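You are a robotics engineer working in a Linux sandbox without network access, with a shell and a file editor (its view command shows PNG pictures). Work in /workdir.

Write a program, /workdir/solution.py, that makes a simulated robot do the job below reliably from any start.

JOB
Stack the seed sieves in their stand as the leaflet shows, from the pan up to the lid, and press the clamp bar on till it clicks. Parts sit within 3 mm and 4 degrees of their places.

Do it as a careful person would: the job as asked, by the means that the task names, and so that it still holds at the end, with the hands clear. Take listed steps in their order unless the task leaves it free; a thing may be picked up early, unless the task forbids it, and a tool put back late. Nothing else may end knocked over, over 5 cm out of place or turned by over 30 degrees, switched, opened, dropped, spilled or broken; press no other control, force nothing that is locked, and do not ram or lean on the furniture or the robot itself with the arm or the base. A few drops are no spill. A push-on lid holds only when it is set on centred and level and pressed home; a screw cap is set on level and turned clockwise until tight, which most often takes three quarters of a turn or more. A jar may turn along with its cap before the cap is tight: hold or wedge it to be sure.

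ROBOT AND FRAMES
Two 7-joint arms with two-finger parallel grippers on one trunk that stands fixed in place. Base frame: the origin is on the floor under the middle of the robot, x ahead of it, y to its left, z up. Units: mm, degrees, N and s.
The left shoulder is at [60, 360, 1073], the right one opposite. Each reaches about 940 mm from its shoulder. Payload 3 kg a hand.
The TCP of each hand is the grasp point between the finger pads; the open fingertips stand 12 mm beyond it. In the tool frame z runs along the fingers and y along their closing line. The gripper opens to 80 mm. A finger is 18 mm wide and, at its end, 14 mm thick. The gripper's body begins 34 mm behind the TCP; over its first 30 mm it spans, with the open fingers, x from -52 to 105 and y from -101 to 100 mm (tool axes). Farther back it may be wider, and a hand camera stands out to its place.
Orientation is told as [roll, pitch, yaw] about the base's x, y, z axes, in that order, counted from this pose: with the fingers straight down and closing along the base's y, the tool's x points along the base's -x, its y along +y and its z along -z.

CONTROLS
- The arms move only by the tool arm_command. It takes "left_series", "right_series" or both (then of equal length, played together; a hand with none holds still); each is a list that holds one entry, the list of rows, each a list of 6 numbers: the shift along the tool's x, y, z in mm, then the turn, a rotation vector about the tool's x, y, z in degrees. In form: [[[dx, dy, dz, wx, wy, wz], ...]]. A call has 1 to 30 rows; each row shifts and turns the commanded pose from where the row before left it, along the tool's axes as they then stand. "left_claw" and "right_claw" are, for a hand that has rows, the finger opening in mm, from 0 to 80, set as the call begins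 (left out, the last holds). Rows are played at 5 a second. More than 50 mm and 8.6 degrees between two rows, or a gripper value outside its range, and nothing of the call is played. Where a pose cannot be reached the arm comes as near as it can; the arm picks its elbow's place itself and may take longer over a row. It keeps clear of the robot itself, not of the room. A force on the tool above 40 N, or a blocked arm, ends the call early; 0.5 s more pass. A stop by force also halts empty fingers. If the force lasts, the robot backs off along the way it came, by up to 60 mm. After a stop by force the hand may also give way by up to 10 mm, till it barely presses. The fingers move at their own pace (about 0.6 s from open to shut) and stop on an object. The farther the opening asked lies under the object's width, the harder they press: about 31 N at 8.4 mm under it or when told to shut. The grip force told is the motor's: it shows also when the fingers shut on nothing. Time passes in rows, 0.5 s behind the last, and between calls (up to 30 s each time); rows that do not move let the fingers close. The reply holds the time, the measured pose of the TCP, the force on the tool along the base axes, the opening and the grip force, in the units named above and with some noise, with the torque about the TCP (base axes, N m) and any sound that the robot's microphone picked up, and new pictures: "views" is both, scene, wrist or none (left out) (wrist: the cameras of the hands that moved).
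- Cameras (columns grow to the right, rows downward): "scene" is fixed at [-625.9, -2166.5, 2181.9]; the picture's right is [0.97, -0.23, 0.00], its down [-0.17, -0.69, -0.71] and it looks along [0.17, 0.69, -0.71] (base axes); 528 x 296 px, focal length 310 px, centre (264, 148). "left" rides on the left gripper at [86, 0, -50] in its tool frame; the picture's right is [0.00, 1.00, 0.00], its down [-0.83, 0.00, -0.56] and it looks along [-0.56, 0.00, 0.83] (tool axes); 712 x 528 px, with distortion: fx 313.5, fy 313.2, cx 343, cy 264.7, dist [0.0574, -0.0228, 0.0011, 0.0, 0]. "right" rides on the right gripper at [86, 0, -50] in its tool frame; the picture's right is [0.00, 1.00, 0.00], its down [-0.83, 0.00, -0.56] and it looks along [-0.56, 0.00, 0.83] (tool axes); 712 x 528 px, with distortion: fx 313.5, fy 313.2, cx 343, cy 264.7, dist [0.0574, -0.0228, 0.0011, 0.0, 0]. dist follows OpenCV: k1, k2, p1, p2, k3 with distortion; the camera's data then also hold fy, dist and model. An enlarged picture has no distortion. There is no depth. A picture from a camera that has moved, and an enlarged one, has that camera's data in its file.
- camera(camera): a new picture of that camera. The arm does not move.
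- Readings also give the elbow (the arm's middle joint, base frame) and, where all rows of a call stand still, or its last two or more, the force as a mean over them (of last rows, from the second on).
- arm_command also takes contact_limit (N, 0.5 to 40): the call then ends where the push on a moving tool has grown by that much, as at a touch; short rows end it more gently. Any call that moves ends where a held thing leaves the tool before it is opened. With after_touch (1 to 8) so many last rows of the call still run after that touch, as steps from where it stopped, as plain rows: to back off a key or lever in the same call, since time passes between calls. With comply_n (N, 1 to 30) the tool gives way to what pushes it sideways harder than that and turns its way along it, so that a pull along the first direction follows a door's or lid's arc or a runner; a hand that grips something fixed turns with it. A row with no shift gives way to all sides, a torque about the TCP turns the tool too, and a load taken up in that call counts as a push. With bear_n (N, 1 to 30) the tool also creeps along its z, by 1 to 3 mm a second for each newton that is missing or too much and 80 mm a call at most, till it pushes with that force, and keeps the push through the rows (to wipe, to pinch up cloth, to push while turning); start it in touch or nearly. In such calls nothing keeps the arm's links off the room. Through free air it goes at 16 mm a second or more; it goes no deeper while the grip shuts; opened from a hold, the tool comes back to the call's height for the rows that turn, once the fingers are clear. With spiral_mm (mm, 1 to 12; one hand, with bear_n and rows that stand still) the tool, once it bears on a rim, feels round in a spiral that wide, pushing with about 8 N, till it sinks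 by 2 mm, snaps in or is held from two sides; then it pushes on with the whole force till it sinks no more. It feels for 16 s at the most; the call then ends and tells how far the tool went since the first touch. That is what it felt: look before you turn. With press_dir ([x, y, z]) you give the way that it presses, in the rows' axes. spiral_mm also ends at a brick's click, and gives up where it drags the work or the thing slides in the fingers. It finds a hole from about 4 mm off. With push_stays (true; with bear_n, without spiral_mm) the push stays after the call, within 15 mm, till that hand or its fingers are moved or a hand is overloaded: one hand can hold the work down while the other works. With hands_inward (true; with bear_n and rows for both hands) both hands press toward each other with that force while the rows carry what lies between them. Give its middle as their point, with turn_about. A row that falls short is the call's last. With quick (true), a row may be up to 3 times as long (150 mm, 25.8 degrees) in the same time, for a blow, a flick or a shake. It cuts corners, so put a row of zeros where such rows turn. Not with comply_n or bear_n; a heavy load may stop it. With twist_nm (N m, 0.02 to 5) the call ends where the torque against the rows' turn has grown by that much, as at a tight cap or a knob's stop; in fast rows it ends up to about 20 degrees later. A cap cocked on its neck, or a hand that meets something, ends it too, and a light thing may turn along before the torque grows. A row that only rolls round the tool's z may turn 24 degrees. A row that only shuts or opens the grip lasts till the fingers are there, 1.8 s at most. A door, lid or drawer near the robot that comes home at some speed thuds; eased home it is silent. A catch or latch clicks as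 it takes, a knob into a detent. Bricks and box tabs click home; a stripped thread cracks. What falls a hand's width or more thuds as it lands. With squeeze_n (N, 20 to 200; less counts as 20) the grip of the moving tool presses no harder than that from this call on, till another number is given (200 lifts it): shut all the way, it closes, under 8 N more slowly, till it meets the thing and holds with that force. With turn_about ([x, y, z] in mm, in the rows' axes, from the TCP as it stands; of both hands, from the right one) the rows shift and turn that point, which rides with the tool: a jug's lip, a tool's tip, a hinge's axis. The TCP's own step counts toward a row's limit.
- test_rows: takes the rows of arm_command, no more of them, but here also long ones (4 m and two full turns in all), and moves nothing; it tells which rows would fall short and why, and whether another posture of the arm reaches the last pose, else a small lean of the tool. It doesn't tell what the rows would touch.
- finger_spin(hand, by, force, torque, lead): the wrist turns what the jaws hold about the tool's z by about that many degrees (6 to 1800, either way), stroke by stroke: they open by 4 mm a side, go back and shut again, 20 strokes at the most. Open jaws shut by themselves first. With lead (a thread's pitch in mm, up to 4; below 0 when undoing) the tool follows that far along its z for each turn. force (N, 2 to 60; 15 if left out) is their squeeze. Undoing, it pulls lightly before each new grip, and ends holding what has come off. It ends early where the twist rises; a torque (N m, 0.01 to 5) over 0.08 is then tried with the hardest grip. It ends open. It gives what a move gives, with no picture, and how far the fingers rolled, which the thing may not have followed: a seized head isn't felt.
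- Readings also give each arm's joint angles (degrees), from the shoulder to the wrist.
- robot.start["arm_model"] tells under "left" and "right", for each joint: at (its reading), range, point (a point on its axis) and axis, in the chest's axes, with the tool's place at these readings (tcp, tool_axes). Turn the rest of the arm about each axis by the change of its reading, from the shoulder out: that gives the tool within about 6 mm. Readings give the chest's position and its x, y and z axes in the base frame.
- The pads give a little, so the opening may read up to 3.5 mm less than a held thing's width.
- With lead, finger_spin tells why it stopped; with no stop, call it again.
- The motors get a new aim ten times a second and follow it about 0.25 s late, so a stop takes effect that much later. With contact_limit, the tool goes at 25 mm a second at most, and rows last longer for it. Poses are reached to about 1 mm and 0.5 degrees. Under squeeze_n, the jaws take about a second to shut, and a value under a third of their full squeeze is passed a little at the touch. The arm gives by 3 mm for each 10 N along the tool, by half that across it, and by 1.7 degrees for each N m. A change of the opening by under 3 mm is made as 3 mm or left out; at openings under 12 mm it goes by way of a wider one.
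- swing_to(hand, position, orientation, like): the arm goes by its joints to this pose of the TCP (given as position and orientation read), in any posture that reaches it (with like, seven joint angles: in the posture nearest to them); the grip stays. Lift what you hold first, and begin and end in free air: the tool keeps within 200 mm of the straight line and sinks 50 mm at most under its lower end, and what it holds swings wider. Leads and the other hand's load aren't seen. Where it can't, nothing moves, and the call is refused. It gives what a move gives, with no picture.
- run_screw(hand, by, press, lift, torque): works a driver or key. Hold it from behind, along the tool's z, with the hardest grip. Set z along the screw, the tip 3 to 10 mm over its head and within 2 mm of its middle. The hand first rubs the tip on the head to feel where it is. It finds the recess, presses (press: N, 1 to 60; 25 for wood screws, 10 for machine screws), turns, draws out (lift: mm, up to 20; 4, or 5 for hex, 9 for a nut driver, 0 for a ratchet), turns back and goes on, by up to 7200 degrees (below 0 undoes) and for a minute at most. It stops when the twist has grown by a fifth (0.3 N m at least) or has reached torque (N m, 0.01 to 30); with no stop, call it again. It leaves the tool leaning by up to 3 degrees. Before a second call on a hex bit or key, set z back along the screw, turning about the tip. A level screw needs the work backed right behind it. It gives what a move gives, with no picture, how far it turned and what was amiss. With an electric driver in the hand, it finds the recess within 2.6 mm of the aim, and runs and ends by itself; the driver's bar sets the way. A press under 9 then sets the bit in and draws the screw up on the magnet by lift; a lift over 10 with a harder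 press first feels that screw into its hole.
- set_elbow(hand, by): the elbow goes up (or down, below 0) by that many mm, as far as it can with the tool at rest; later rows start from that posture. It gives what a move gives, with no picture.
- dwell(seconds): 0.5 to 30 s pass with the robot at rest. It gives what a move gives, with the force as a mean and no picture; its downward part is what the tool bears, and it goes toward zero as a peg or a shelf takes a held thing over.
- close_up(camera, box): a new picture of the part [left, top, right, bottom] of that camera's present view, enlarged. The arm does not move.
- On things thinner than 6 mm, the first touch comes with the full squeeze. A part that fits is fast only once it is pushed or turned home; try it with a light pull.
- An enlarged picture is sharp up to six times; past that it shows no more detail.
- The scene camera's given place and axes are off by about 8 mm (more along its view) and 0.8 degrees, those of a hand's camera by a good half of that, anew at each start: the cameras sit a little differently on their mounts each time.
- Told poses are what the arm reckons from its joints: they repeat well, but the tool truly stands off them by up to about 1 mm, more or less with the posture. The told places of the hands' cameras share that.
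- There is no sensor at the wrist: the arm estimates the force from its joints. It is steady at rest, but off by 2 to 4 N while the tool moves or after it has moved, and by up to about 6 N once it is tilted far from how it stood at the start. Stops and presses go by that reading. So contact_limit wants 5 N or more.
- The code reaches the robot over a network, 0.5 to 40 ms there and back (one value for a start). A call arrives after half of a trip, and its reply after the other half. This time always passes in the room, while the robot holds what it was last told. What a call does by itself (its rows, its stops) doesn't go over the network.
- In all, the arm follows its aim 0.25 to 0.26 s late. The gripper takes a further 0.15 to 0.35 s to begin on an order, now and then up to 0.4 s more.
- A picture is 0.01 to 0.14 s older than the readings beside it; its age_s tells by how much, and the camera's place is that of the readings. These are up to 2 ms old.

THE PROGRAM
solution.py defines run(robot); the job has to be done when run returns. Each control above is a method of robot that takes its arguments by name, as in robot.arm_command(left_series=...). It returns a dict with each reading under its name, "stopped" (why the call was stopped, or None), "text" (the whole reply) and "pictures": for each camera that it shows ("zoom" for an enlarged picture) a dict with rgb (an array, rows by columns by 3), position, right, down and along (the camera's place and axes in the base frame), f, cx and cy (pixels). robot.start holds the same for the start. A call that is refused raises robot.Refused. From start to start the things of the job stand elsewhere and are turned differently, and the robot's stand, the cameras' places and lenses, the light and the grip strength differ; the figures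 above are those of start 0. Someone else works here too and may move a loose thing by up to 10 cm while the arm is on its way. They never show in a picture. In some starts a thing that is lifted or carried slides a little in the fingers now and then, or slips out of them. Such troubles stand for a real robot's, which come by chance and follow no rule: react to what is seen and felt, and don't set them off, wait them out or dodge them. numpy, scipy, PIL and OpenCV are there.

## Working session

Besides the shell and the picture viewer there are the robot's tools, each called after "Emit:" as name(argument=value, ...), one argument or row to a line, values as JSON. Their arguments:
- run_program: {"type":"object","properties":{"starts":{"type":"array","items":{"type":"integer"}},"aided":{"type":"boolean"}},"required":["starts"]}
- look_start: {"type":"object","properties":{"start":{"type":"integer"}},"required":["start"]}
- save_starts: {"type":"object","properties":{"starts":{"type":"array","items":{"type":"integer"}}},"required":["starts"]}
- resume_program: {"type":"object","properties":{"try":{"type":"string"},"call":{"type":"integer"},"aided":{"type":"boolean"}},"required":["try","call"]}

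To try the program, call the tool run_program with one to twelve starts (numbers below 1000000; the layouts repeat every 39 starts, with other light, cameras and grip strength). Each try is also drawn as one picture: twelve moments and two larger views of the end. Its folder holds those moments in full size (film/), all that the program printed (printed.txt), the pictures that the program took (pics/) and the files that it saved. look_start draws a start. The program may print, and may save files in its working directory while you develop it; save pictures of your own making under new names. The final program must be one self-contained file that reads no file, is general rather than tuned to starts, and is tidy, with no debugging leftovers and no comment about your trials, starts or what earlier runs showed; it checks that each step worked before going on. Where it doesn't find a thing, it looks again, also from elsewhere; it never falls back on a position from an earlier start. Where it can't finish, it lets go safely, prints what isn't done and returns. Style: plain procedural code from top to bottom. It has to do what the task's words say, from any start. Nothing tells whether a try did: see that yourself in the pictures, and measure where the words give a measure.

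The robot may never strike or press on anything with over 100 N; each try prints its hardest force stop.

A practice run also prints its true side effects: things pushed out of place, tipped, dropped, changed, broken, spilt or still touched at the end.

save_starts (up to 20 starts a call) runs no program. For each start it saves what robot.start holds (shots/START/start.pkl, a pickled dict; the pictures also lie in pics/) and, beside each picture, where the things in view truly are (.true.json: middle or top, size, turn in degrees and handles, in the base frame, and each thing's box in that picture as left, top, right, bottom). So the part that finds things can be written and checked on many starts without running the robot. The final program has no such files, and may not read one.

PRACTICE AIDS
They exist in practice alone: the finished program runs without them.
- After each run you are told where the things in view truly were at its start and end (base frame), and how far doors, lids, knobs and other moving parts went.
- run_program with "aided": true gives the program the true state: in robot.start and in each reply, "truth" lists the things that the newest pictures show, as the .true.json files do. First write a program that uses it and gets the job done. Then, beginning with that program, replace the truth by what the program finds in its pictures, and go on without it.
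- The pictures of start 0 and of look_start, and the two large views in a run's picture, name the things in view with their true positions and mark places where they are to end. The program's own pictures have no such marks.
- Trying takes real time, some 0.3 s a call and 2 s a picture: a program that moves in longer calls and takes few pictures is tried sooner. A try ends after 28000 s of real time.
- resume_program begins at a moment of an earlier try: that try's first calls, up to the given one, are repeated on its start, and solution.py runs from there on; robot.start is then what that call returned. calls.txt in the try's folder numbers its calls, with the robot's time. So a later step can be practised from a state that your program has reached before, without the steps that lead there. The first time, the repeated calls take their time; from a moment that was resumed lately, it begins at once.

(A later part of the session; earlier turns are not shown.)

```bash
cd /workdir && cat dev/build.sh && cat dev/hook_edge.py && tail -30 solution.py && wc -l src/*.py && ls runs | tail -8
```

```text
#!/bin/bash
cd /workdir; cat src/a_head.py src/b_vision.py src/c_fit.py src/d_plan.py src/e_act.py > solution.py
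[ "$1" = final ] || cat dev/debug.py >> solution.py
python3 -c "import solution" && wc -l solution.py

_PL=[{'centre': [412.0718520217869, 147.97472638144214, 740.0], 'yaw': None, 'score': 0.4658122956752777}, {'centre': [688.4903103806532, 73.43681961691492, 740.0], 'yaw': None, 'score': 0.6598188281059265}, {'centre': [320.18291212868957, -147.03345039316977, 740.0], 'yaw': None, 'score': 0.6542549133300781}, {'centre': [875.3396337745968, -92.25810145848845, 740.0], 'yaw': None, 'score': 0.7846359610557556}, {'centre': [510.52656283337586, -126.54643951589611, 740.0], 'yaw': None, 'score': 0.549814760684967}, {'centre': [827.7069624181362, 154.17372453887802, 740.0], 'yaw': None, 'score': 0.5761087536811829}, {'centre': [705.4453763631269, -57.226818343669926, 740.0], 'yaw': None, 'score': 0.6444094181060791}, {'centre': [294.07519795481187, 102.15971397998428, 740.0], 'yaw': 69.88595731317417, 'score': 0.5633016228675842}, {'centre': [477.2885634752616, 0.34171440069283743, 740.0], 'yaw': 19.175729804709604, 'score': 0.6964240074157715}]
for _p in _PL: _p['centre']=np.array(_p['centre'])
_SI=[dict(hand=h,camera=(np.array(c[0]),np.array(c[1])),place=_PL[k],ray=np.array(r),yaw=None) for h,c,k,r in [('left', [[359.8, 110.0, 1208.3], [[0.1752, 0.9618, 0.21], [0.9845, -0.171, -0.0385], [-0.0011, 0.2135, -0.9769]]], 0, [47.07072011200273, -56.23404573328016, 471.79173088118296]), ('left', [[612.6, 242.8, 1166.8], [[0.9846, -0.1635, -0.0615], [-0.1745, -0.91, -0.3759], [0.0055, 0.381, -0.9246]]], 0, [-183.53048248017117, -44.72810592189448, 447.96142229584757]), ('left', [[799.9, 68.8, 1168.3], [[-0.1741, -0.9623, -0.2088], [-0.9847, 0.1708, 0.0339], [0.003, 0.2115, -0.9774]]], 0, [-12.241913278342496, 294.75231065429233, 508.5616016319607]), ('right', [[359.9, -110.9, 1207.9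], [[-0.1717, 0.9616, 0.2142], [0.9851, 0.168, 0.0358], [-0.0015, 0.2172, -0.9761]]], 0, [242.02217280947045, -5.6171828490051, 465.406605011247]), ('left', [[359.8, 110.0, 1208.3], [[0.1752, 0.9618, 0.21], [0.9845, -0.171, -0.0385], [-0.0011, 0.2135, -0.9769]]], 1, [20.468820906106437, 221.11164583815423, 535.250067983064]), ('left', [[612.6, 242.8, 1166.8], [[0.9846, -0.1635, -0.0615], [-0.1745, -0.91, -0.3759], [0.0055, 0.381, -0.9246]]], 1, [102.38401684997326, -22.285159992997745, 460.58818473053185]), ('left', [[799.9, 68.8, 1168.3], [[-0.1741, -0.9623, -0.2088], [-0.9847, 0.1708, 0.0339], [0.003, 0.2115, -0.9774]]], 1, [14.426862466534228, 16.673379900555105, 449.2777099655508]), ('right', [[359.9, -110.9, 1207.9], [[-0.1717, 0.9616, 0.2142], [0.9851, 0.168, 0.0358], [-0.0015, 0.2172, -0.9761]]], 1, [120.90163262630354, 248.25880056819125, 523.158311439899]), ('right', [[613.2, -243.1, 1166.9], [[-0.9851, -0.1597, -0.064], [-0.1721, 0.9112, 0.3744], [-0.0014, 0.3798, -0.925]]], 1, [-134.5332061312662, 117.21974118993697, 497.448451476822]), ('right', [[800.7, -69.8, 1168.3], [[0.1743, -0.9625, -0.2083], [-0.9847, -0.1699, -0.0384], [0.0016, 0.2118, -0.9773]]], 1, [-168.4231985103138, -5.096052369712395, 425.6907489860983]), ('left', [[359.8, 110.0, 1208.3], [[0.1752, 0.9618, 0.21], [0.9845, -0.171, -0.0385], [-0.0011, 0.2135, -0.9769]]], 2, [-258.9219193845737, -96.36635356238742, 464.5718658173756]), ('right', [[359.9, -110.9, 1207.9], [[-0.1717, 0.9616, 0.2142], [0.9851, 0.168, 0.0358], [-0.0015, 0.2172, -0.9761]]], 2, [-34.434829694421836, -144.41805815149178, 437.5363432973725]), ('right', [[613.2, -243.1, 1166.9], [[-0.9851, -0.1597, -0.064], [-0.1721, 0.9112, 0.3744], [-0.0014, 0.3798, -0.925]]], 2, [268.24302719531994, -27.14089858697768, 441.55817672618565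]), ('right', [[800.7, -69.8, 1168.3], [[0.1743, -0.9625, -0.2083], [-0.9847, -0.1699, -0.0384], [0.0016, 0.2118, -0.9773]]], 2, [-14.433965027815432, 389.3535574027657, 510.4072487347554]), ('left', [[359.8, 110.0, 1208.3], [[0.1752, 0.9618, 0.21], [0.9845, -0.171, -0.0385], [-0.0011, 0.2135, -0.9769]]], 3, [-110.57109753827658, 429.41700857720537, 580.2824676556694]), ('left', [[612.6, 242.8, 1166.8], [[0.9846, -0.1635, -0.0615], [-0.1745, -0.91, -0.3759], [0.0055, 0.381, -0.9246]]], 3, [314.5764532416033, 100.34266032495502, 511.0810137910846]), ('left', [[799.9, 68.8, 1168.3], [[-0.1741, -0.9623, -0.2088], [-0.9847, 0.1708, 0.0339], [0.003, 0.2115, -0.9774]]], 3, [145.9511123623345, -190.017812612374, 402.86162903203774]), ('right', [[359.9, -110.9, 1207.9], [[-0.1717, 0.9616, 0.2142], [0.9851, 0.168, 0.0358], [-0.0015, 0.2172, -0.9761]]], 3, [-75.19662778156464, 402.5709798496788, 554.858752182165]), ('right', [[613.2, -243.1, 1166.9], [[-0.9851, -0.1597, -0.064], [-0.1721, 0.9112, 0.3744], [-0.0014, 0.3798, -0.925]]], 3, [-290.8015363398929, -63.216540482329854, 421.8039133055872]), ('right', [[800.7, -69.8, 1168.3], [[0.1743, -0.9625, -0.2083], [-0.9847, -0.1699, -0.0384], [0.0016, 0.2118, -0.9773]]], 3, [27.977417131277225, -157.19654081697928, 393.66229471869315]), ('left', [[359.8, 110.0, 1208.3], [[0.1752, 0.9618, 0.21], [0.9845, -0.171, -0.0385], [-0.0011, 0.2135, -0.9769]]], 4, [-206.23644170260945, 83.80749986056338, 503.4462305406022]), ('left', [[612.6, 242.8, 1166.8], [[0.9846, -0.1635, -0.0615], [-0.1745, -0.91, -0.3759], [0.0055, 0.381, -0.9246]]], 4, [-39.889024340334366, 188.54289836887062, 546.1531751895964]), ('right', [[359.9, -110.9, 1207.9], [[-0.1717, 0.9616, 0.2142], [0.9851, 0.168, 0.0358], [-0.0015, 0.2172, -0.9761]]], 4, [-47.42141512114883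, 43.7741590814396, 478.45404034289345]), ('right', [[613.2, -243.1, 1166.9], [[-0.9851, -0.1597, -0.064], [-0.1721, 0.9112, 0.3744], [-0.0014, 0.3798, -0.925]]], 4, [77.13990540664996, -38.04916360168462, 437.7650440871568]), ('right', [[800.7, -69.8, 1168.3], [[0.1743, -0.9625, -0.2083], [-0.9847, -0.1699, -0.0384], [0.0016, 0.2118, -0.9773]]], 4, [-1.6600905983252041, 200.9604851182336, 471.22141788179255]), ('left', [[359.8, 110.0, 1208.3], [[0.1752, 0.9618, 0.21], [0.9845, -0.171, -0.0385], [-0.0011, 0.2135, -0.9769]]], 5, [124.05353370058658, 341.8235977730545, 561.1187192563198]), ('left', [[612.6, 242.8, 1166.8], [[0.9846, -0.1635, -0.0615], [-0.1745, -0.91, -0.3759], [0.0055, 0.381, -0.9246]]], 5, [225.43038075024975, -116.50428230745143, 421.15559336637324]), ('left', [[799.9, 68.8, 1168.3], [[-0.1741, -0.9623, -0.2088], [-0.9847, 0.1708, 0.0339], [0.003, 0.2115, -0.9774]]], 5, [-89.38370863791157, -104.35765234973884, 422.1550787949106]), ('right', [[359.9, -110.9, 1207.9], [[-0.1717, 0.9616, 0.2142], [0.9851, 0.168, 0.0358], [-0.0015, 0.2172, -0.9761]]], 5, [176.82022420916047, 396.17356482628924, 554.5704727535182]), ('right', [[800.7, -69.8, 1168.3], [[0.1743, -0.9625, -0.2083], [-0.9847, -0.1699, -0.0384], [0.0016, 0.2118, -0.9773]]], 5, [-224.43083042404595, -153.10584564429647, 392.5617439072763]), ('left', [[359.8, 110.0, 1208.3], [[0.1752, 0.9618, 0.21], [0.9845, -0.171, -0.0385], [-0.0011, 0.2135, -0.9769]]], 6, [-105.90411334151054, 259.60329635746274, 542.4177944674531]), ('left', [[612.6, 242.8, 1166.8], [[0.9846, -0.1635, -0.0615], [-0.1745, -0.91, -0.3759], [0.0055, 0.381, -0.9246]]], 6, [140.8530363372083, 95.65338172888468, 507.84063733450563]), ('left', [[799.9, 68.8, 1168.3], [[-0.1741, -0.9623, -0.2088], [-0.9847, 0.1708, 0.0339], [0.003, 0.2115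, -0.9774]]], 6, [140.43831134799305, -21.691682613085035, 439.23098750178127]), ('right', [[359.9, -110.9, 1207.9], [[-0.1717, 0.9616, 0.2142], [0.9851, 0.168, 0.0358], [-0.0015, 0.2172, -0.9761]]], 6, [-11.554771656066512, 243.7372272410897, 521.5060595241328]), ('right', [[613.2, -243.1, 1166.9], [[-0.9851, -0.1597, -0.064], [-0.1721, 0.9112, 0.3744], [-0.0014, 0.3798, -0.925]]], 6, [-129.2014438314142, -3.63697555426907, 447.6424863954111]), ('right', [[800.7, -69.8, 1168.3], [[0.1743, -0.9625, -0.2083], [-0.9847, -0.1699, -0.0384], [0.0016, 0.2118, -0.9773]]], 6, [-36.73635287615664, 1.2401912000014272, 427.30355022680743]), ('left', [[359.8, 110.0, 1208.3], [[0.1752, 0.9618, 0.21], [0.9845, -0.171, -0.0385], [-0.0011, 0.2135, -0.9769]]], 7, [-18.40781145000769, -162.7094965770465, 448.8464171242502]), ('left', [[612.6, 242.8, 1166.8], [[0.9846, -0.1635, -0.0615], [-0.1745, -0.91, -0.3759], [0.0055, 0.381, -0.9246]]], 7, [-291.69052140590514, 15.137449289970688, 472.90372530707634]), ('left', [[799.9, 68.8, 1168.3], [[-0.1741, -0.9623, -0.2088], [-0.9847, 0.1708, 0.0339], [0.003, 0.2115, -0.9774]]], 7, [52.83705328257416, 400.9500868072489, 533.6836552396583]), ('right', [[359.9, -110.9, 1207.9], [[-0.1717, 0.9616, 0.2142], [0.9851, 0.168, 0.0358], [-0.0015, 0.2172, -0.9761]]], 7, [217.59876087520468, -127.84592078148579, 441.1785865496968]), ('left', [[359.8, 110.0, 1208.3], [[0.1752, 0.9618, 0.21], [0.9845, -0.171, -0.0385], [-0.0011, 0.2135, -0.9769]]], 8, [-88.88891779343311, 31.064100427281474, 497.8497474003738]), ('left', [[612.6, 242.8, 1166.8], [[0.9846, -0.1635, -0.0615], [-0.1745, -0.91, -0.3759], [0.0055, 0.381, -0.9246]]], 8, [-95.01674831166511, 80.6227842997237, 508.3738028260639]), ('left', [[799.9, 68.8, 1168.3], [[-0.1741, -0.9623, -0.2088], [-0.9847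, 0.1708, 0.0339], [0.003, 0.2115, -0.9774]]], 8, [123.87178984123828, 210.58569557179854, 498.08984554978446]), ('right', [[359.9, -110.9, 1207.9], [[-0.1717, 0.9616, 0.2142], [0.9851, 0.168, 0.0358], [-0.0015, 0.2172, -0.9761]]], 8, [86.44695266767656, 33.13129458780317, 481.91323124561285]), ('right', [[613.2, -243.1, 1166.9], [[-0.9851, -0.1597, -0.064], [-0.1721, 0.9112, 0.3744], [-0.0014, 0.3798, -0.925]]], 8, [88.3117815626266, 85.23100050126394, 490.76068032656883]), ('right', [[800.7, -69.8, 1168.3], [[0.1743, -0.9625, -0.2083], [-0.9847, -0.1699, -0.0384], [0.0016, 0.2118, -0.9773]]], 8, [-134.85913875311246, 214.85325392849842, 476.94797104144897])]]
_PRE=lambda clock: dict(seated=list(STACK),front=90.0,sights=_SI,mounts={h:np.array(m) for h,m in {'left': [-0.9231298821006753, -0.2592980011945403, -5.746555396130393, -0.13558875117939445, 0.1015169926393098, -0.24753593010373523], 'right': [4.060574069144034, -1.0153946520348942, 12.382421575271211, 0.17504970169167566, 0.2523356646125225, 0.12444804140874449]}.items()})
        _log('   fit', name, r[0], 'moved', r[0] - centre, 'yaw', bearing(r[1][:, 0]), 'tilt', np.degrees(r[1][:2, 2]), 'q', r[2], _err(name, r[0]))
_wrap('rise', None)
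_wrap('survey', _after_survey); _wrap('fit', _after_fit)
_wrap('plan_for', lambda r, dt, job, name: _log('PLAN', name, r, dt))
_wrap('note_label', lambda r, dt, place, marks: _log('   label', place['label'], 'this', label_of(marks)))
_wrap('refine', lambda r, dt, job, view, name, slack: _log('refine', name, job['places'][name], job['mounts'][view['hand']]))
_wrap('fit_any_way', lambda r, dt, views, name, place, raised: _log('ANY' if is_level(r[1]) else 'TIPPED', name, r[0], 'up', r[1][:, 2] * 10, 'merit', r[2], 'raised', raised, len(views), _err(name, r[0])))
_wrap('touch_down', lambda r, dt, *a: _log('touch_down left', r))
_wrap('look_at_held', lambda r, dt, job, hand: _log('   held', job['held'], _err(job['held']['name'], tool_pose(job['now'], hand)[0] + tool_pose(job['now'], hand)[1] @ job['held']['centre'])))
_wrap('look_at_stack', lambda r, dt, job, hand, name: _log('SEATED' if r[1] else '!! not seated', name, r[0]))
_wrap('choose_front', lambda r, dt, job: _log('front', r, dt))
_wrap('next_move', None); _wrap('set_down', None); _wrap('aim_for', lambda r, dt, job, view, name: _log('   aim', r, _err('stand', r), 'consensus', _err('stand', job['places']['stand']['centre'])))
_run = run
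def run(robot):
    _D['f'] = open('log.txt', 'w')
    try: _run(_Robot(robot))
    except Exception: _log(_tb.format_exc()); raise
    _log('END')

_PL=[{'centre': [412.0718520217869, 147.97472638144214, 740.0], 'yaw': None, 'score': 0.4658122956752777}, {'centre': [688.4903103806532, 73.43681961691492, 740.0], 'yaw': None, 'score': 0.6598188281059265}, {'centre': [320.18291212868957, -147.03345039316977, 740.0], 'yaw': None, 'score': 0.6542549133300781}, {'centre': [875.3396337745968, -92.25810145848845, 740.0], 'yaw': None, 'score': 0.7846359610557556}, {'centre': [510.52656283337586, -126.54643951589611, 740.0], 'yaw': None, 'score': 0.549814760684967}, {'centre': [827.7069624181362, 154.17372453887802, 740.0], 'yaw': None, 'score': 0.5761087536811829}, {'centre': [705.4453763631269, -57.226818343669926, 740.0], 'yaw': None, 'score': 0.6444094181060791}, {'centre': [294.07519795481187, 102.15971397998428, 740.0], 'yaw': 69.88595731317417, 'score': 0.5633016228675842}, {'centre': [477.2885634752616, 0.34171440069283743, 740.0], 'yaw': 19.175729804709604, 'score': 0.6964240074157715}]
for _p in _PL: _p['centre']=np.array(_p['centre'])
_SI=[dict(hand=h,camera=(np.array(c[0]),np.array(c[1])),place=_PL[k],ray=np.array(r),yaw=None) for h,c,k,r in [('left', [[359.8, 110.0, 1208.3], [[0.1752, 0.9618, 0.21], [0.9845, -0.171, -0.0385], [-0.0011, 0.2135, -0.9769]]], 0, [47.07072011200273, -56.23404573328016, 471.79173088118296]), ('left', [[612.6, 242.8, 1166.8], [[0.9846, -0.1635, -0.0615], [-0.1745, -0.91, -0.3759], [0.0055, 0.381, -0.9246]]], 0, [-183.53048248017117, -44.72810592189448, 447.96142229584757]), ('left', [[799.9, 68.8, 1168.3], [[-0.1741, -0.9623, -0.2088], [-0.9847, 0.1708, 0.0339], [0.003, 0.2115, -0.9774]]], 0, [-12.241913278342496, 294.75231065429233, 508.5616016319607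]), ('right', [[359.9, -110.9, 1207.9], [[-0.1717, 0.9616, 0.2142], [0.9851, 0.168, 0.0358], [-0.0015, 0.2172, -0.9761]]], 0, [242.02217280947045, -5.6171828490051, 465.406605011247]), ('left', [[359.8, 110.0, 1208.3], [[0.1752, 0.9618, 0.21], [0.9845, -0.171, -0.0385], [-0.0011, 0.2135, -0.9769]]], 1, [20.468820906106437, 221.11164583815423, 535.250067983064]), ('left', [[612.6, 242.8, 1166.8], [[0.9846, -0.1635, -0.0615], [-0.1745, -0.91, -0.3759], [0.0055, 0.381, -0.9246]]], 1, [102.38401684997326, -22.285159992997745, 460.58818473053185]), ('left', [[799.9, 68.8, 1168.3], [[-0.1741, -0.9623, -0.2088], [-0.9847, 0.1708, 0.0339], [0.003, 0.2115, -0.9774]]], 1, [14.426862466534228, 16.673379900555105, 449.2777099655508]), ('right', [[359.9, -110.9, 1207.9], [[-0.1717, 0.9616, 0.2142], [0.9851, 0.168, 0.0358], [-0.0015, 0.2172, -0.9761]]], 1, [120.90163262630354, 248.25880056819125, 523.158311439899]), ('right', [[613.2, -243.1, 1166.9], [[-0.9851, -0.1597, -0.064], [-0.1721, 0.9112, 0.3744], [-0.0014, 0.3798, -0.925]]], 1, [-134.5332061312662, 117.21974118993697, 497.448451476822]), ('right', [[800.7, -69.8, 1168.3], [[0.1743, -0.9625, -0.2083], [-0.9847, -0.1699, -0.0384], [0.0016, 0.2118, -0.9773]]], 1, [-168.4231985103138, -5.096052369712395, 425.6907489860983]), ('left', [[359.8, 110.0, 1208.3], [[0.1752, 0.9618, 0.21], [0.9845, -0.171, -0.0385], [-0.0011, 0.2135, -0.9769]]], 2, [-258.9219193845737, -96.36635356238742, 464.5718658173756]), ('right', [[359.9, -110.9, 1207.9], [[-0.1717, 0.9616, 0.2142], [0.9851, 0.168, 0.0358], [-0.0015, 0.2172, -0.9761]]], 2, [-34.434829694421836, -144.41805815149178, 437.5363432973725]), ('right', [[613.2, -243.1, 1166.9], [[-0.9851, -0.1597, -0.064], [-0.1721, 0.9112, 0.3744], [-0.0014, 0.3798, -0.925]]], 2, [268.24302719531994, -27.14089858697768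, 441.55817672618565]), ('right', [[800.7, -69.8, 1168.3], [[0.1743, -0.9625, -0.2083], [-0.9847, -0.1699, -0.0384], [0.0016, 0.2118, -0.9773]]], 2, [-14.433965027815432, 389.3535574027657, 510.4072487347554]), ('left', [[359.8, 110.0, 1208.3], [[0.1752, 0.9618, 0.21], [0.9845, -0.171, -0.0385], [-0.0011, 0.2135, -0.9769]]], 3, [-110.57109753827658, 429.41700857720537, 580.2824676556694]), ('left', [[612.6, 242.8, 1166.8], [[0.9846, -0.1635, -0.0615], [-0.1745, -0.91, -0.3759], [0.0055, 0.381, -0.9246]]], 3, [314.5764532416033, 100.34266032495502, 511.0810137910846]), ('left', [[799.9, 68.8, 1168.3], [[-0.1741, -0.9623, -0.2088], [-0.9847, 0.1708, 0.0339], [0.003, 0.2115, -0.9774]]], 3, [145.9511123623345, -190.017812612374, 402.86162903203774]), ('right', [[359.9, -110.9, 1207.9], [[-0.1717, 0.9616, 0.2142], [0.9851, 0.168, 0.0358], [-0.0015, 0.2172, -0.9761]]], 3, [-75.19662778156464, 402.5709798496788, 554.858752182165]), ('right', [[613.2, -243.1, 1166.9], [[-0.9851, -0.1597, -0.064], [-0.1721, 0.9112, 0.3744], [-0.0014, 0.3798, -0.925]]], 3, [-290.8015363398929, -63.216540482329854, 421.8039133055872]), ('right', [[800.7, -69.8, 1168.3], [[0.1743, -0.9625, -0.2083], [-0.9847, -0.1699, -0.0384], [0.0016, 0.2118, -0.9773]]], 3, [27.977417131277225, -157.19654081697928, 393.66229471869315]), ('left', [[359.8, 110.0, 1208.3], [[0.1752, 0.9618, 0.21], [0.9845, -0.171, -0.0385], [-0.0011, 0.2135, -0.9769]]], 4, [-206.23644170260945, 83.80749986056338, 503.4462305406022]), ('left', [[612.6, 242.8, 1166.8], [[0.9846, -0.1635, -0.0615], [-0.1745, -0.91, -0.3759], [0.0055, 0.381, -0.9246]]], 4, [-39.889024340334366, 188.54289836887062, 546.1531751895964]), ('right', [[359.9, -110.9, 1207.9], [[-0.1717, 0.9616, 0.2142], [0.9851, 0.168, 0.0358], [-0.0015, 0.2172, -0.9761]]], 4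, [-47.42141512114883, 43.7741590814396, 478.45404034289345]), ('right', [[613.2, -243.1, 1166.9], [[-0.9851, -0.1597, -0.064], [-0.1721, 0.9112, 0.3744], [-0.0014, 0.3798, -0.925]]], 4, [77.13990540664996, -38.04916360168462, 437.7650440871568]), ('right', [[800.7, -69.8, 1168.3], [[0.1743, -0.9625, -0.2083], [-0.9847, -0.1699, -0.0384], [0.0016, 0.2118, -0.9773]]], 4, [-1.6600905983252041, 200.9604851182336, 471.22141788179255]), ('left', [[359.8, 110.0, 1208.3], [[0.1752, 0.9618, 0.21], [0.9845, -0.171, -0.0385], [-0.0011, 0.2135, -0.9769]]], 5, [124.05353370058658, 341.8235977730545, 561.1187192563198]), ('left', [[612.6, 242.8, 1166.8], [[0.9846, -0.1635, -0.0615], [-0.1745, -0.91, -0.3759], [0.0055, 0.381, -0.9246]]], 5, [225.43038075024975, -116.50428230745143, 421.15559336637324]), ('left', [[799.9, 68.8, 1168.3], [[-0.1741, -0.9623, -0.2088], [-0.9847, 0.1708, 0.0339], [0.003, 0.2115, -0.9774]]], 5, [-89.38370863791157, -104.35765234973884, 422.1550787949106]), ('right', [[359.9, -110.9, 1207.9], [[-0.1717, 0.9616, 0.2142], [0.9851, 0.168, 0.0358], [-0.0015, 0.2172, -0.9761]]], 5, [176.82022420916047, 396.17356482628924, 554.5704727535182]), ('right', [[800.7, -69.8, 1168.3], [[0.1743, -0.9625, -0.2083], [-0.9847, -0.1699, -0.0384], [0.0016, 0.2118, -0.9773]]], 5, [-224.43083042404595, -153.10584564429647, 392.5617439072763]), ('left', [[359.8, 110.0, 1208.3], [[0.1752, 0.9618, 0.21], [0.9845, -0.171, -0.0385], [-0.0011, 0.2135, -0.9769]]], 6, [-105.90411334151054, 259.60329635746274, 542.4177944674531]), ('left', [[612.6, 242.8, 1166.8], [[0.9846, -0.1635, -0.0615], [-0.1745, -0.91, -0.3759], [0.0055, 0.381, -0.9246]]], 6, [140.8530363372083, 95.65338172888468, 507.84063733450563]), ('left', [[799.9, 68.8, 1168.3], [[-0.1741, -0.9623, -0.2088], [-0.9847, 0.1708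, 0.0339], [0.003, 0.2115, -0.9774]]], 6, [140.43831134799305, -21.691682613085035, 439.23098750178127]), ('right', [[359.9, -110.9, 1207.9], [[-0.1717, 0.9616, 0.2142], [0.9851, 0.168, 0.0358], [-0.0015, 0.2172, -0.9761]]], 6, [-11.554771656066512, 243.7372272410897, 521.5060595241328]), ('right', [[613.2, -243.1, 1166.9], [[-0.9851, -0.1597, -0.064], [-0.1721, 0.9112, 0.3744], [-0.0014, 0.3798, -0.925]]], 6, [-129.2014438314142, -3.63697555426907, 447.6424863954111]), ('right', [[800.7, -69.8, 1168.3], [[0.1743, -0.9625, -0.2083], [-0.9847, -0.1699, -0.0384], [0.0016, 0.2118, -0.9773]]], 6, [-36.73635287615664, 1.2401912000014272, 427.30355022680743]), ('left', [[359.8, 110.0, 1208.3], [[0.1752, 0.9618, 0.21], [0.9845, -0.171, -0.0385], [-0.0011, 0.2135, -0.9769]]], 7, [-18.40781145000769, -162.7094965770465, 448.8464171242502]), ('left', [[612.6, 242.8, 1166.8], [[0.9846, -0.1635, -0.0615], [-0.1745, -0.91, -0.3759], [0.0055, 0.381, -0.9246]]], 7, [-291.69052140590514, 15.137449289970688, 472.90372530707634]), ('left', [[799.9, 68.8, 1168.3], [[-0.1741, -0.9623, -0.2088], [-0.9847, 0.1708, 0.0339], [0.003, 0.2115, -0.9774]]], 7, [52.83705328257416, 400.9500868072489, 533.6836552396583]), ('right', [[359.9, -110.9, 1207.9], [[-0.1717, 0.9616, 0.2142], [0.9851, 0.168, 0.0358], [-0.0015, 0.2172, -0.9761]]], 7, [217.59876087520468, -127.84592078148579, 441.1785865496968]), ('left', [[359.8, 110.0, 1208.3], [[0.1752, 0.9618, 0.21], [0.9845, -0.171, -0.0385], [-0.0011, 0.2135, -0.9769]]], 8, [-88.88891779343311, 31.064100427281474, 497.8497474003738]), ('left', [[612.6, 242.8, 1166.8], [[0.9846, -0.1635, -0.0615], [-0.1745, -0.91, -0.3759], [0.0055, 0.381, -0.9246]]], 8, [-95.01674831166511, 80.6227842997237, 508.3738028260639]), ('left', [[799.9, 68.8, 1168.3], [[-0.1741,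 -0.9623, -0.2088], [-0.9847, 0.1708, 0.0339], [0.003, 0.2115, -0.9774]]], 8, [123.87178984123828, 210.58569557179854, 498.08984554978446]), ('right', [[359.9, -110.9, 1207.9], [[-0.1717, 0.9616, 0.2142], [0.9851, 0.168, 0.0358], [-0.0015, 0.2172, -0.9761]]], 8, [86.44695266767656, 33.13129458780317, 481.91323124561285]), ('right', [[613.2, -243.1, 1166.9], [[-0.9851, -0.1597, -0.064], [-0.1721, 0.9112, 0.3744], [-0.0014, 0.3798, -0.925]]], 8, [88.3117815626266, 85.23100050126394, 490.76068032656883]), ('right', [[800.7, -69.8, 1168.3], [[0.1743, -0.9625, -0.2083], [-0.9847, -0.1699, -0.0384], [0.0016, 0.2118, -0.9773]]], 8, [-134.85913875311246, 214.85325392849842, 476.94797104144897])]]
_PRE=lambda clock: dict(seated=list(STACK),front=90.0,sights=_SI,mounts={h:np.array(m) for h,m in {'left': [-0.9231298821006753, -0.2592980011945403, -5.746555396130393, -0.13558875117939445, 0.1015169926393098, -0.24753593010373523], 'right': [4.060574069144034, -1.0153946520348942, 12.382421575271211, 0.17504970169167566, 0.2523356646125225, 0.12444804140874449]}.items()})
MOVES_EACH = 2
_P0 = _PRE
_PRE = lambda clock: dict(_P0(clock), moves=['pan'])
MORE_OUTLOOKS = []
_rv = review
def review(job, name): return False
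def clear_hands(job): pass
  147 src/a_head.py
  141 src/b_vision.py
  253 src/c_fit.py
  362 src/d_plan.py
  532 src/e_act.py
 1435 total
044_start450
044_start460
044_start462
044_start463
044_start466
044_start467
045_start460
046_start460
```

```bash
cd /workdir && cat src/e_act.py
```

```text
# ---------------------------------------------------------------- moving

def stance(job, hand):
    """Position, yaw and pitch of a hand."""
    position, axes = tool_pose(job["now"], hand)
    yaw = bearing(axes[:, 1]) - 90
    return position, yaw, np.degrees(np.arcsin(-axes[:, 2] @ heading(yaw)))


def rows_to(job, hand, goal, step):
    """Rows along a straight line to a stance; the wrist turns the way round that its range allows."""
    first, last = [np.array([*position, wrist_turn(hand, position, yaw), pitch])
                   for position, yaw, pitch in (stance(job, hand), goal)]
    joint = SIDE[hand] * (job["now"][hand + "_joint angles"][6] + 45)
    first[3] = joint + wrap(first[3] - joint)
    if abs(wrap(last[3] - first[3])) < 45:
        last[3] = first[3] + wrap(last[3] - first[3])
    for count in range(int(np.linalg.norm((last - first)[:3]) / step) + 1, 1000):
        poses = [tool_pose(job["now"], hand)]
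        poses += [(at[:3], tool_axes(at[3] - wrist_turn(hand, at[:3], 0.0), at[4]))
                  for at in np.linspace(first, last, count + 1)[1:]]
        rows = np.array([[*(end - start) @ axes, *Rotation.from_matrix(axes.T @ after).as_rotvec(degrees=True)]
                         for (start, axes), (end, after) in zip(poses, poses[1:])])
        if np.linalg.norm(rows[:, 3:], axis=1).max() < 8.3:
            return rows.tolist()


def heed(job, reply):
    """Keep a reply, and tell whether the move was stopped. Raises RuntimeError if the held part is gone."""
    job["now"] = reply
    job["clicked"] |= "snap" in str(reply.get("heard"))
    if job["held"] and reply[job["hand"] + "_gripper_width"] < GRIPS[job["held"]["name"]][1] - 8:
        job["held"] = None
        raise RuntimeError("it slipped out of the fingers")
    return bool(reply["stopped"])


def move(job, hand, position, yaw, pitch, step=25.0, **options):
    """Go along a straight line to a stance, and tell whether the move was stopped."""
    rows = rows_to(job, hand, (position, yaw, pitch), step)
    return any(heed(job, job["robot"].arm_command(**{hand + "_series": [rows[first:first + 30]]}, **options))
               for first in range(0, len(rows), 30))


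def set_jaws(job, hand, opening):
    if abs(job["now"][hand + "_gripper_width"] - opening) > 2:
        heed(job, job["robot"].arm_command(**{hand + "_series": [[[0.0] * 6]], hand + "_claw": opening}))
    return job["now"][hand + "_gripper_width"]


def settle(job, hand, position, yaw, pitch, within=0.7, **options):
    """Go to a stance that is close by, and make up for what the arm falls short."""
    for _ in range(4):
        at, now_yaw, now_pitch = stance(job, hand)
        if max(np.linalg.norm(at - position), abs(wrap(now_yaw - yaw)), abs(now_pitch - pitch)) < within:
            return
        move(job, hand, position, yaw, pitch, step=15.0, **options)
    if np.linalg.norm(stance(job, hand)[0] - position) > within + 3:
        raise RuntimeError("the hand did not get there")


def feel_to(job, hand, position, yaw, pitch):
    """Go among the things on the table, slowly, so that an unexpected touch stops the hand."""
    for limit in (9.0, 12.0):
        if not move(job, hand, position, yaw, pitch, step=45.0, contact_limit=limit):
            return
    raise RuntimeError("something is in the hand's way")


def rise(job, hand, height):
    position, yaw, pitch = stance(job, hand)
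    if position[2] < height - 10:
        move(job, hand, np.append(position[:2], height), yaw, pitch)


def swing(job, hand, position, yaw, pitch, swivel=0.0):
    """Go high over the table to a stance, or as far out towards it as is easy, ending with the elbow up.

    If the robot finds no way, it tries from an easy stance, and then goes along a straight line.
    """
    rise(job, hand, CRUISE)
    axes = tool_axes(yaw, pitch)
    out = (position - WRIST_BACK * axes[:, 2] - shoulder(hand)) * [1, 1, 0]
    position = position - out + unit(out) * min(np.linalg.norm(out), 740.0)
    order = {"hand": hand, "position": position.tolist(), "orientation": [0.0, float(pitch), float(wrap(yaw))],
             "like": np.array(posture(hand, position, axes, swivel)).tolist()}
    easy = shoulder(hand) + 560 * heading(bearing(stance(job, hand)[0] - shoulder(hand)))
    for detour in ((easy, -wrist_turn(hand, easy, 0.0), 0.0), (position, yaw, pitch), None):
        try:
            reply = job["robot"].swing_to(**order)
        except job["robot"].Refused:
            reply = None
        if heed(job, reply) if reply else detour and move(job, hand, *detour):
            raise RuntimeError("something is in the arm's way")
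        if reply:
            return


def park(job, hand):
    spot = PARK * [1, SIDE[hand], 1]
    if np.linalg.norm(stance(job, hand)[0] - spot) > 20:
        swing(job, hand, spot, -90.0 * SIDE[hand], 0.0)


def change_to(job, hand):
    """Work with one hand, and keep the other out of its way."""
    park(job, OTHER[hand])
    job["hand"] = hand


def travel(job, hand, position, yaw, pitch):
    """Go over everything on the table to a stance above a position."""
    change_to(job, hand)
    at, now_yaw, now_pitch = stance(job, hand)
    if max(np.linalg.norm((at - position)[:2]), abs(wrap(now_yaw - yaw)), abs(now_pitch - pitch)) > 4:
        rooms = [arm_room(hand, position, tool_axes(yaw, pitch), swivel, obstacles(job)) for swivel in SWIVELS]
        swivel = SWIVELS[np.argmax(np.minimum(rooms, 2 * LEAST_ROOM))]
        swing(job, hand, np.append(position[:2], CRUISE), yaw, pitch, swivel)
        settle(job, hand, np.append(position[:2], TRANSIT), yaw, pitch, within=2.0)


# ---------------------------------------------------------------- looking

def look(job, hand):
    return make_view({**job["now"], **job["robot"].camera(camera=hand)}, hand, job["mounts"][hand])


def note_label(place, marks):
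    place["marks"] = place.get("marks", 0) / 4 + marks
    place["label"] = label_of(place["marks"])


def survey(job):
    """Find the stand, the leaflet and the parts that are still to be stacked.

    If one is missing, more places are looked from. If it stays so, or lies on the stand, its place is doubtful.
    """
    loose = [name for name in PARTS if name not in job["seated"]]
    views = []
    for outlooks in (OUTLOOKS, MORE_OUTLOOKS):
        for hand in sorted(SIDE, key=lambda hand: hand != job["hand"]):
            change_to(job, hand)
            for (x, y, z), yaw, pitch in outlooks:
                swing(job, hand, np.array([x, y * SIDE[hand], z], float), yaw * SIDE[hand], pitch)
                set_jaws(job, hand, 80.0)
                views.append(look(job, hand))
        if not job["sights"]:
            locate(job, views, STACK, 12)
        places, sights = locate(job, views, loose + ["stand"], 5)
        if not any("doubtful" in place for place in places.values()):
            break
    job["sights"] += sights
    if "doubtful" in places["stand"]:
        raise RuntimeError("the stand is not to be seen")
    for name in loose:
        if np.linalg.norm(places[name]["centre"] - places["stand"]["centre"]) < 2 * RADIUS:
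            places[name]["doubtful"] = True
        if name in SIEVES:
            note_label(places[name], sum(wall_marks(view, name, places[name]["centre"], np.eye(3)) for view in views))
    job.update(places=places, bare=bare_table(views), surveyed=True)


def refine(job, view, name, slack):
    """Correct the place of a level part, and the camera's mount, by a close view."""
    place = job["places"][name]
    fitted, quality = fit_upright(view, name, place, slack)
    if quality < 0.4 or np.linalg.norm((fitted["centre"] - place["centre"])[:2]) > MOVED:
        raise RuntimeError("it is not where it was")
    job["sights"].append(sight_of(view, place, fitted))
    adjust(job["mounts"], job["sights"])
    fitted = fit_upright(view, name, fitted, 3)[0]
    place = dict(place, centre=np.append(fitted["centre"][:2], place["centre"][2]), yaw=fitted["yaw"])
    job["places"][name] = place
    if name in SIEVES:
        note_label(place, wall_marks(view, name, fitted["centre"], np.eye(3)))


def inspect(job, hand, name):
    """Look down on a loose part and find how it lies, since it may have been moved or have fallen."""
    place, cloud = job["places"][name], obstacles(job, but=name) - UP * TABLE
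    views = place.get("views", [])[-2:] + [look(job, hand)]
    under = (np.hypot(*(cloud - place["centre"])[:, :2].T) < RADIUS + 5) & (cloud[:, 2] < 30)
    centre, axes, merit = fit_any_way(views, name, place, np.max(cloud[under, 2], initial=0))
    if name == "bar":
        standing, quality = fit_upright(views[-1], "bar on edge", place, 10)
        if quality > max(merit + 0.1, 0.55):
            job["places"][name] = {**standing, "centre": np.append(standing["centre"][:2], TABLE), "on edge": True}
            return
    if merit < 0.45:
        raise RuntimeError("it is not where it was")
    found = {"centre": centre, "yaw": bearing(axes[:, 0]) if name == "bar" else None}
    if not is_level(axes):
        job["places"][name] = dict(found, axes=axes, views=views)
        return
    if centre[2] < TABLE + 7:
        centre[2] = TABLE
    if "axes" in place or "on edge" in place or np.linalg.norm(centre - place["centre"]) > MOVED:
        job["places"][name] = found
    refine(job, views[-1], name, 8)


def look_at_held(job, hand):
    """Measure how the part sits in the fingers, where it may have slid. Gives the view, with that part blanked out."""
    view, held = look(job, hand), job["held"]
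    name, (position, tool) = held["name"], tool_pose(job["now"], hand)
    slack = [1.5, 1.5, 2, 0, 2 if name in SIEVES else 0.5, 0]
    fits = [fit(view, name, position + tool @ (held["centre"] + UP * slide), tool @ held["axes"], slack)
            for slide in (0, 4, 8, 12, -4)]
    centre, axes, quality = fits[np.argmax([found[2] - 0.02 * k for k, found in enumerate(fits)])]
    held["seen"] = quality > 0.35
    if held["seen"]:
        held.update(centre=(centre - position) @ tool, axes=tool.T @ axes)
        if name in SIEVES:
            note_label(held, wall_marks(view, name, centre, axes))
    blank_out(view, name, position + tool @ held["centre"], tool @ held["axes"])
    return view


def check_stand(job, view):
    """Make sure that the stand is where it was, and let the view add to what is known of it."""
    stand = job["places"]["stand"]
    fitted, quality = fit_upright(view, "base" if job["seated"] else "stand", stand, 6)
    if quality < 0.4 or np.linalg.norm((fitted["centre"] - stand["centre"])[:2]) > MOVED:
        raise RuntimeError("the stand is not where it was")
    job["sights"].append(sight_of(view, stand, fitted))
    adjust(job["mounts"], job["sights"])


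def seat_in(job, view, name):
    """A part's seat on the stand's axis, as a view shows it. The distance is taken mainly from the table's height."""
    seat = seat_of(job, name)
    fitted, quality = fit_upright(view, "base" if job["seated"] else "stand", job["places"]["stand"], 4)
    ray = fitted["centre"] - camera_pose(view)[0]
    foot = fitted["centre"] + 0.7 * ray * (TABLE - fitted["centre"][2]) / ray[2]
    return np.append(foot[:2], seat[2]) if quality > 0.5 else seat


def aim_for(job, view, name):
    """Where to seat a part: in the one below, and as near to the stand's axis as the play between them allows."""
    seat = seat_in(job, view, name)
    if name in SIEVES[1:] + ["lid"]:
        fitted, quality = fit_upright(view, job["seated"][-1], {"centre": seat - UP * PITCH, "yaw": None}, 3)
        off = (fitted["centre"] - seat) * [1, 1, 0]
        if quality > 0.55:
            seat += off * ramp(PLAY / np.linalg.norm(off), 1.0, 0.0)
    return seat


def look_at_stack(job, hand, name):
    """Find a part that lies on the stack. Gives its place, or None, and whether that is right."""
    view, stand = look(job, hand), job["places"]["stand"]
    seat, level = seat_in(job, view, name), axes_of(stand)
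    centre, axes, quality = fit(view, "footed pan" if name == "pan" else name, seat, level, [3, 3, 3, 3, 3, 0])
    for way in heading(np.arange(0.0, 360.0, 60.0)) if quality < 0.7 else ():
        *cocked, its_quality = fit(view, name, seat + UP * 4, turned(8 * way) @ level, [4, 4, 4, 8, 8, 0])
        if its_quality - 0.1 > quality:
            (centre, axes), quality = cocked, its_quality - 0.1
    if quality < (0.35 if name == "bar" else 0.55):
        return None, False
    place = {"centre": centre, "yaw": stand["yaw"] if name == "bar" else None}
    leeway = job["moves"].count(name) / 5
    right = np.linalg.norm((centre - seat)[:2]) < 2.5 + leeway and centre[2] - seat[2] < 3 and is_level(axes, 4.0)
    if name in SIEVES:
        note_label(place, np.roll(wall_marks(view, name, centre, axes), round(stand["yaw"])))
        right &= abs(wrap(place["label"] - stand["yaw"] - job["front"])) < 1.7 + leeway
    elif name == "lid":
        beyond = heading(bearing(seat - camera_pose(view)[0]) + np.arange(-60.0, 61.0, 3.0))
        covered = seat + UP * SPIGOT + beyond[:, None] * np.arange(15.0, RADIUS + 1)[:, None]
        sieve_shows = sample(view["maps"][SIEVES[-1]], project(view, covered))
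        if sieve_shows.mean() > 0.7:
            return None, False
        right &= sieve_shows.max(1).mean() < 0.1
    elif name == "bar":
        right = job["clicked"]
    return place, right


# ---------------------------------------------------------------- handling

def hover(job, hand, point, yaw, pitch, opening):
    """Bring the open hand to where it looks down on a point."""
    travel(job, hand, point, yaw, pitch)
    set_jaws(job, hand, opening)
    feel_to(job, hand, point + UP * LOOK_HEIGHT, yaw, pitch)


def standoff(job, plan):
    """How much higher than usual the hand has to hover to keep clear of tall things."""
    above, axes, cloud = plan["point"] + UP * LOOK_HEIGHT, tool_axes(plan["yaw"], plan["pitch"]), obstacles(job)
    lifts = np.arange(0.0, TRANSIT - above[2], 10.0)
    clear = [hand_room(plan["hand"], above + UP * lift, axes, plan["opening"], cloud) > LEAST_ROOM for lift in lifts]
    return next((lift for k, lift in enumerate(lifts) if all(clear[k:])), TRANSIT - above[2])


def reach_down(job, plan):
    hand, point, yaw, pitch = plan["hand"], plan["point"], plan["yaw"], plan["pitch"]
    travel(job, hand, point, yaw, pitch)
    set_jaws(job, hand, plan["opening"])
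    feel_to(job, hand, point + UP * 25, yaw, pitch)
    settle(job, hand, point + UP * 25, yaw, pitch, within=1.2)
    feel_to(job, hand, point, yaw, pitch)


def approach(job, name):
    """Bring the fingers to a loose part, planning anew until a close look bears the plan out.

    Gives the plan, or None if the last look shows that the label is not where the plan has it.
    """
    plan = None
    for _ in range(5):
        last, plan = plan, plan_for(job, name)
        same_hand = last and last["hand"] == plan["hand"]
        if same_hand and abs(wrap(last["yaw"] - plan["yaw"])) + abs(last["pitch"] - plan["pitch"]) < 20:
            break
        lift = standoff(job, plan) if "doubtful" in job["places"][name] else 0.0
        hover(job, plan["hand"], plan["point"] + UP * lift, plan["yaw"], plan["pitch"], plan["opening"])
        inspect(job, plan["hand"], name)
    reach_down(job, plan)
    planned = job["places"][name]
    if "put" in plan:
        refine(job, look(job, plan["hand"]), name, 4)
    if "label" in planned and abs(wrap(job["places"][name]["label"] - planned["label"])) > 10:
        return None
    return plan


def shove(job, plan):
    """Push a part with the shut fingertips."""
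    hand, yaw, pitch = plan["hand"], plan["yaw"], plan["pitch"]
    move(job, hand, plan["end"], yaw, pitch, contact_limit=14.0)
    move(job, hand, stance(job, hand)[0] - 4 * unit(plan["end"] - plan["point"]), yaw, pitch)


def grip(job, hand, name):
    """Close the fingers on a part that lies between them."""
    place = job["places"].pop(name)
    _, width, opening = grip_on(name, place)
    if abs(set_jaws(job, hand, 0.0) - width) > 4:
        set_jaws(job, hand, opening)
        raise RuntimeError("the fingers did not close on it")
    (position, tool), yaw = tool_pose(job["now"], hand), stance(job, hand)[1]
    job["held"] = {"name": name, "centre": (place["centre"] - position) @ tool * [1, 0, 1],
                   "axes": tool.T @ turned(UP * yaw), "from": stance(job, hand), "opening": opening}
    if "marks" in place:
        note_label(job["held"], np.roll(place["marks"], -round(yaw)))


def level_stance(held, centre, yaw):
    """The stance in which the held part is level, with its underside at centre."""
    pitch = level_pitch(held["axes"][:, 2])
    return centre - tool_axes(yaw, pitch) @ held["centre"], yaw, pitch


def touch_down(job, hand, position, yaw, pitch):
    """Lower the held part till it rests. Gives how far above the position the hand then stands."""
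    for _ in range(2):
        move(job, hand, position - UP * 4, yaw, pitch, step=1.5, contact_limit=6.0)
        left = stance(job, hand)[0][2] - position[2]
        if left < 2 or job["now"][hand + "_ft_force"][2] > 4:
            break
    return left


def let_go(job, hand):
    opening, job["held"] = job["held"]["opening"], None
    set_jaws(job, hand, opening)
    rise(job, hand, stance(job, hand)[0][2] + LOOK_HEIGHT)


def set_down(job, hand, position, yaw, pitch):
    """Carry the held part to a stance at which it rests, and let go of it."""
    travel(job, hand, position, yaw, pitch)
    move(job, hand, position + UP * 18, yaw, pitch, step=45.0, contact_limit=9.0)
    touch_down(job, hand, position, yaw, pitch)
    let_go(job, hand)


def line_up(job, hand, name, gap):
    """Hold the part level at a gap over its seat, going by views that show both. Gives the seat and the yaw."""
    held, stand = job["held"], job["places"]["stand"]
    seat, yaw = seat_of(job, name), stance(job, hand)[1]
    feel_to(job, hand, *level_stance(held, seat + UP * (gap + 8), yaw))
    for _ in range(3):
        seat = aim_for(job, look_at_held(job, hand), name)
        if not held["seen"]:
            raise RuntimeError("it has shifted in the fingers")
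        if name in SIEVES:
            yaw = stand["yaw"] + job["front"] - held["label"]
        elif name == "bar":
            yaw += wrap(2 * (stand["yaw"] - yaw)) / 2
        (goal, _, pitch), (position, now_yaw, now_pitch) = level_stance(held, seat, yaw), stance(job, hand)
        if hand_room(hand, goal, tool_axes(yaw, pitch), GRIPS[name][2], obstacles(job, but=name)) < -1:
            raise RuntimeError("the hand has no room to seat it")
        settle(job, hand, goal + UP * gap, yaw, pitch, contact_limit=9.0)
        if np.linalg.norm((goal - position)[:2]) < 2.5 and max(abs(wrap(now_yaw - yaw)), abs(now_pitch - pitch)) < 5:
            break
    return seat, yaw


def nest(job, hand, name):
    """Lower the held part into the one below; if it will not go in, that one is to be looked at again."""
    for shift in (0.0, 2.0, -2.0):
        seat, yaw = line_up(job, hand, name, SPIGOT + 4)
        if touch_down(job, hand, *level_stance(job["held"], seat + heading(yaw) * shift, yaw)) < SPIGOT / 2:
            return
    del job["seated"][-1:]
    raise RuntimeError("it does not go in")


def clamp(job, hand):
    """Lower the bar on to the pins and press it until it clicks."""
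    for shift in (0.0, 1.0, -1.0, 2.0, -2.0):
        seat, yaw = line_up(job, hand, "bar", 21)
        if touch_down(job, hand, *level_stance(job["held"], seat + heading(yaw) * shift + UP * 4, yaw)) < 8:
            position, yaw, pitch = stance(job, hand)
            move(job, hand, position - UP * 22, yaw, pitch, step=0.8, contact_limit=32.0)
        if job["clicked"]:
            job["seated"].append("bar")
            return
    raise RuntimeError("it does not click")


def carry_out(job, name, plan):
    """With the fingers at a part: push it, set it upright, move it to an open spot, or seat it."""
    hand = plan["hand"]
    job["surveyed"] = "put" in plan
    if "end" in plan:
        shove(job, plan)
        return
    grip(job, hand, name)
    held = job["held"]
    if "rest" in plan:
        set_down(job, hand, *plan["rest"])
    elif "spot" in plan:
        set_down(job, hand, *level_stance(held, plan["spot"], plan["put"]))
        job["places"][name] = {"centre": plan["spot"].copy(), "yaw": plan["put"] if name == "bar" else None}
        if name in SIEVES:
            note_label(job["places"][name], np.roll(held["marks"], round(plan["put"])))
    else:
        travel(job, hand, *level_stance(held, seat_of(job, name), plan["put"]))
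        check_stand(job, look_at_held(job, hand))
        if name == "bar":
            clamp(job, hand)
        else:
            nest(job, hand, name)
        let_go(job, hand)


def review(job, name):
    """Tell whether a part lies on top of the stack. If so, it counts as seated, or else its place is noted."""
    hand = job["hand"]
    if np.linalg.norm(stance(job, hand)[0] - seat_of(job, name) - UP * (GRIPS[name][0] + LOOK_HEIGHT)) > 25:
        ways = ways_in(job, name)
        if not ways:
            raise RuntimeError("no hand can get at its seat")
        _, hand, yaw, pitch = max(ways)
        hover(job, hand, grip_point(name, seat_of(job, name), yaw, pitch), yaw, pitch, GRIPS[name][2])
    place, right = look_at_stack(job, hand, name)
    if right:
        job["seated"].append(name)
        job["places"].pop(name, None)
    elif place:
        job["places"][name] = place
    return place is not None


def choose_front(job):
    """The long side of the stand to which most labels can be turned in one go."""
    def merit(front):
        trial, total = dict(job, front=front), 0
        for name in set(SIEVES) & set(job["places"]):
            ways, cloud = ways_in(trial, name), obstacles(job, but=name)
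            total += 5 * bool(ways) + bool(direct_plan(trial, name, job["places"][name], ways, cloud, 2 * LEAST_ROOM))
        return total

    return max((90.0, -90.0), key=merit)


def next_move(job):
    """Do the next thing that the part in turn needs, unless a later one has to be moved clear of the stack first.

    A part that has not surely been found on the table, or that takes many moves, is first looked for on the stack.
    """
    if not job["surveyed"]:
        survey(job)
    job["front"] = job["front"] or choose_front(job)
    found = [name for name in PARTS if name in job["places"] and "doubtful" not in job["places"][name]
             and job["moves"].count(name) <= MOVES_EACH / 3]
    name = job["moves"][-1] = next((name for name in found if hemmed_in(job, name)), job["moves"][-1])
    if name in found or not review(job, name):
        if name not in job["places"]:
            raise RuntimeError("it is not to be seen")
        plan = approach(job, name)
        if plan:
            carry_out(job, name, plan)
    elif name not in job["seated"]:
        plan = plan_for(job, name)
        reach_down(job, plan)
        carry_out(job, name, plan)


def clear_hands(job):
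    if job["held"]:
        set_down(job, job["hand"], *job["held"]["from"])
    for hand in sorted(SIDE, key=lambda hand: hand != job["hand"]):
        park(job, hand)


def run(robot):
    job = {"robot": robot, "now": robot.start, "hand": "left", "held": None,
           "seated": [], "clicked": False, "front": None, "moves": [],
           "places": {}, "surveyed": False, "mounts": {hand: np.zeros(6) for hand in SIDE}, "sights": []}
    for hand in SIDE:
        rise(job, hand, CRUISE + 60)
    while len(job["seated"]) < len(PARTS) and job["moves"].count(PARTS[len(job["seated"])]) < MOVES_EACH:
        job["moves"].append(PARTS[len(job["seated"])])
        try:
            if job["held"]:
                set_down(job, job["hand"], *job["held"]["from"])
            next_move(job)
        except (RuntimeError, robot.Refused) as trouble:
            print(f"{job['moves'][-1]}: {trouble}")
            job["surveyed"] = False
    for _ in range(3):
        try:
            clear_hands(job)
            break
        except (RuntimeError, robot.Refused) as trouble:
            print(f"clearing the hands: {trouble}")
    left = PARTS[len(job["seated"]):]
    print("Not in place: " + ", ".join(left) if left else "The sieves are stacked and the bar has clicked home.")
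```

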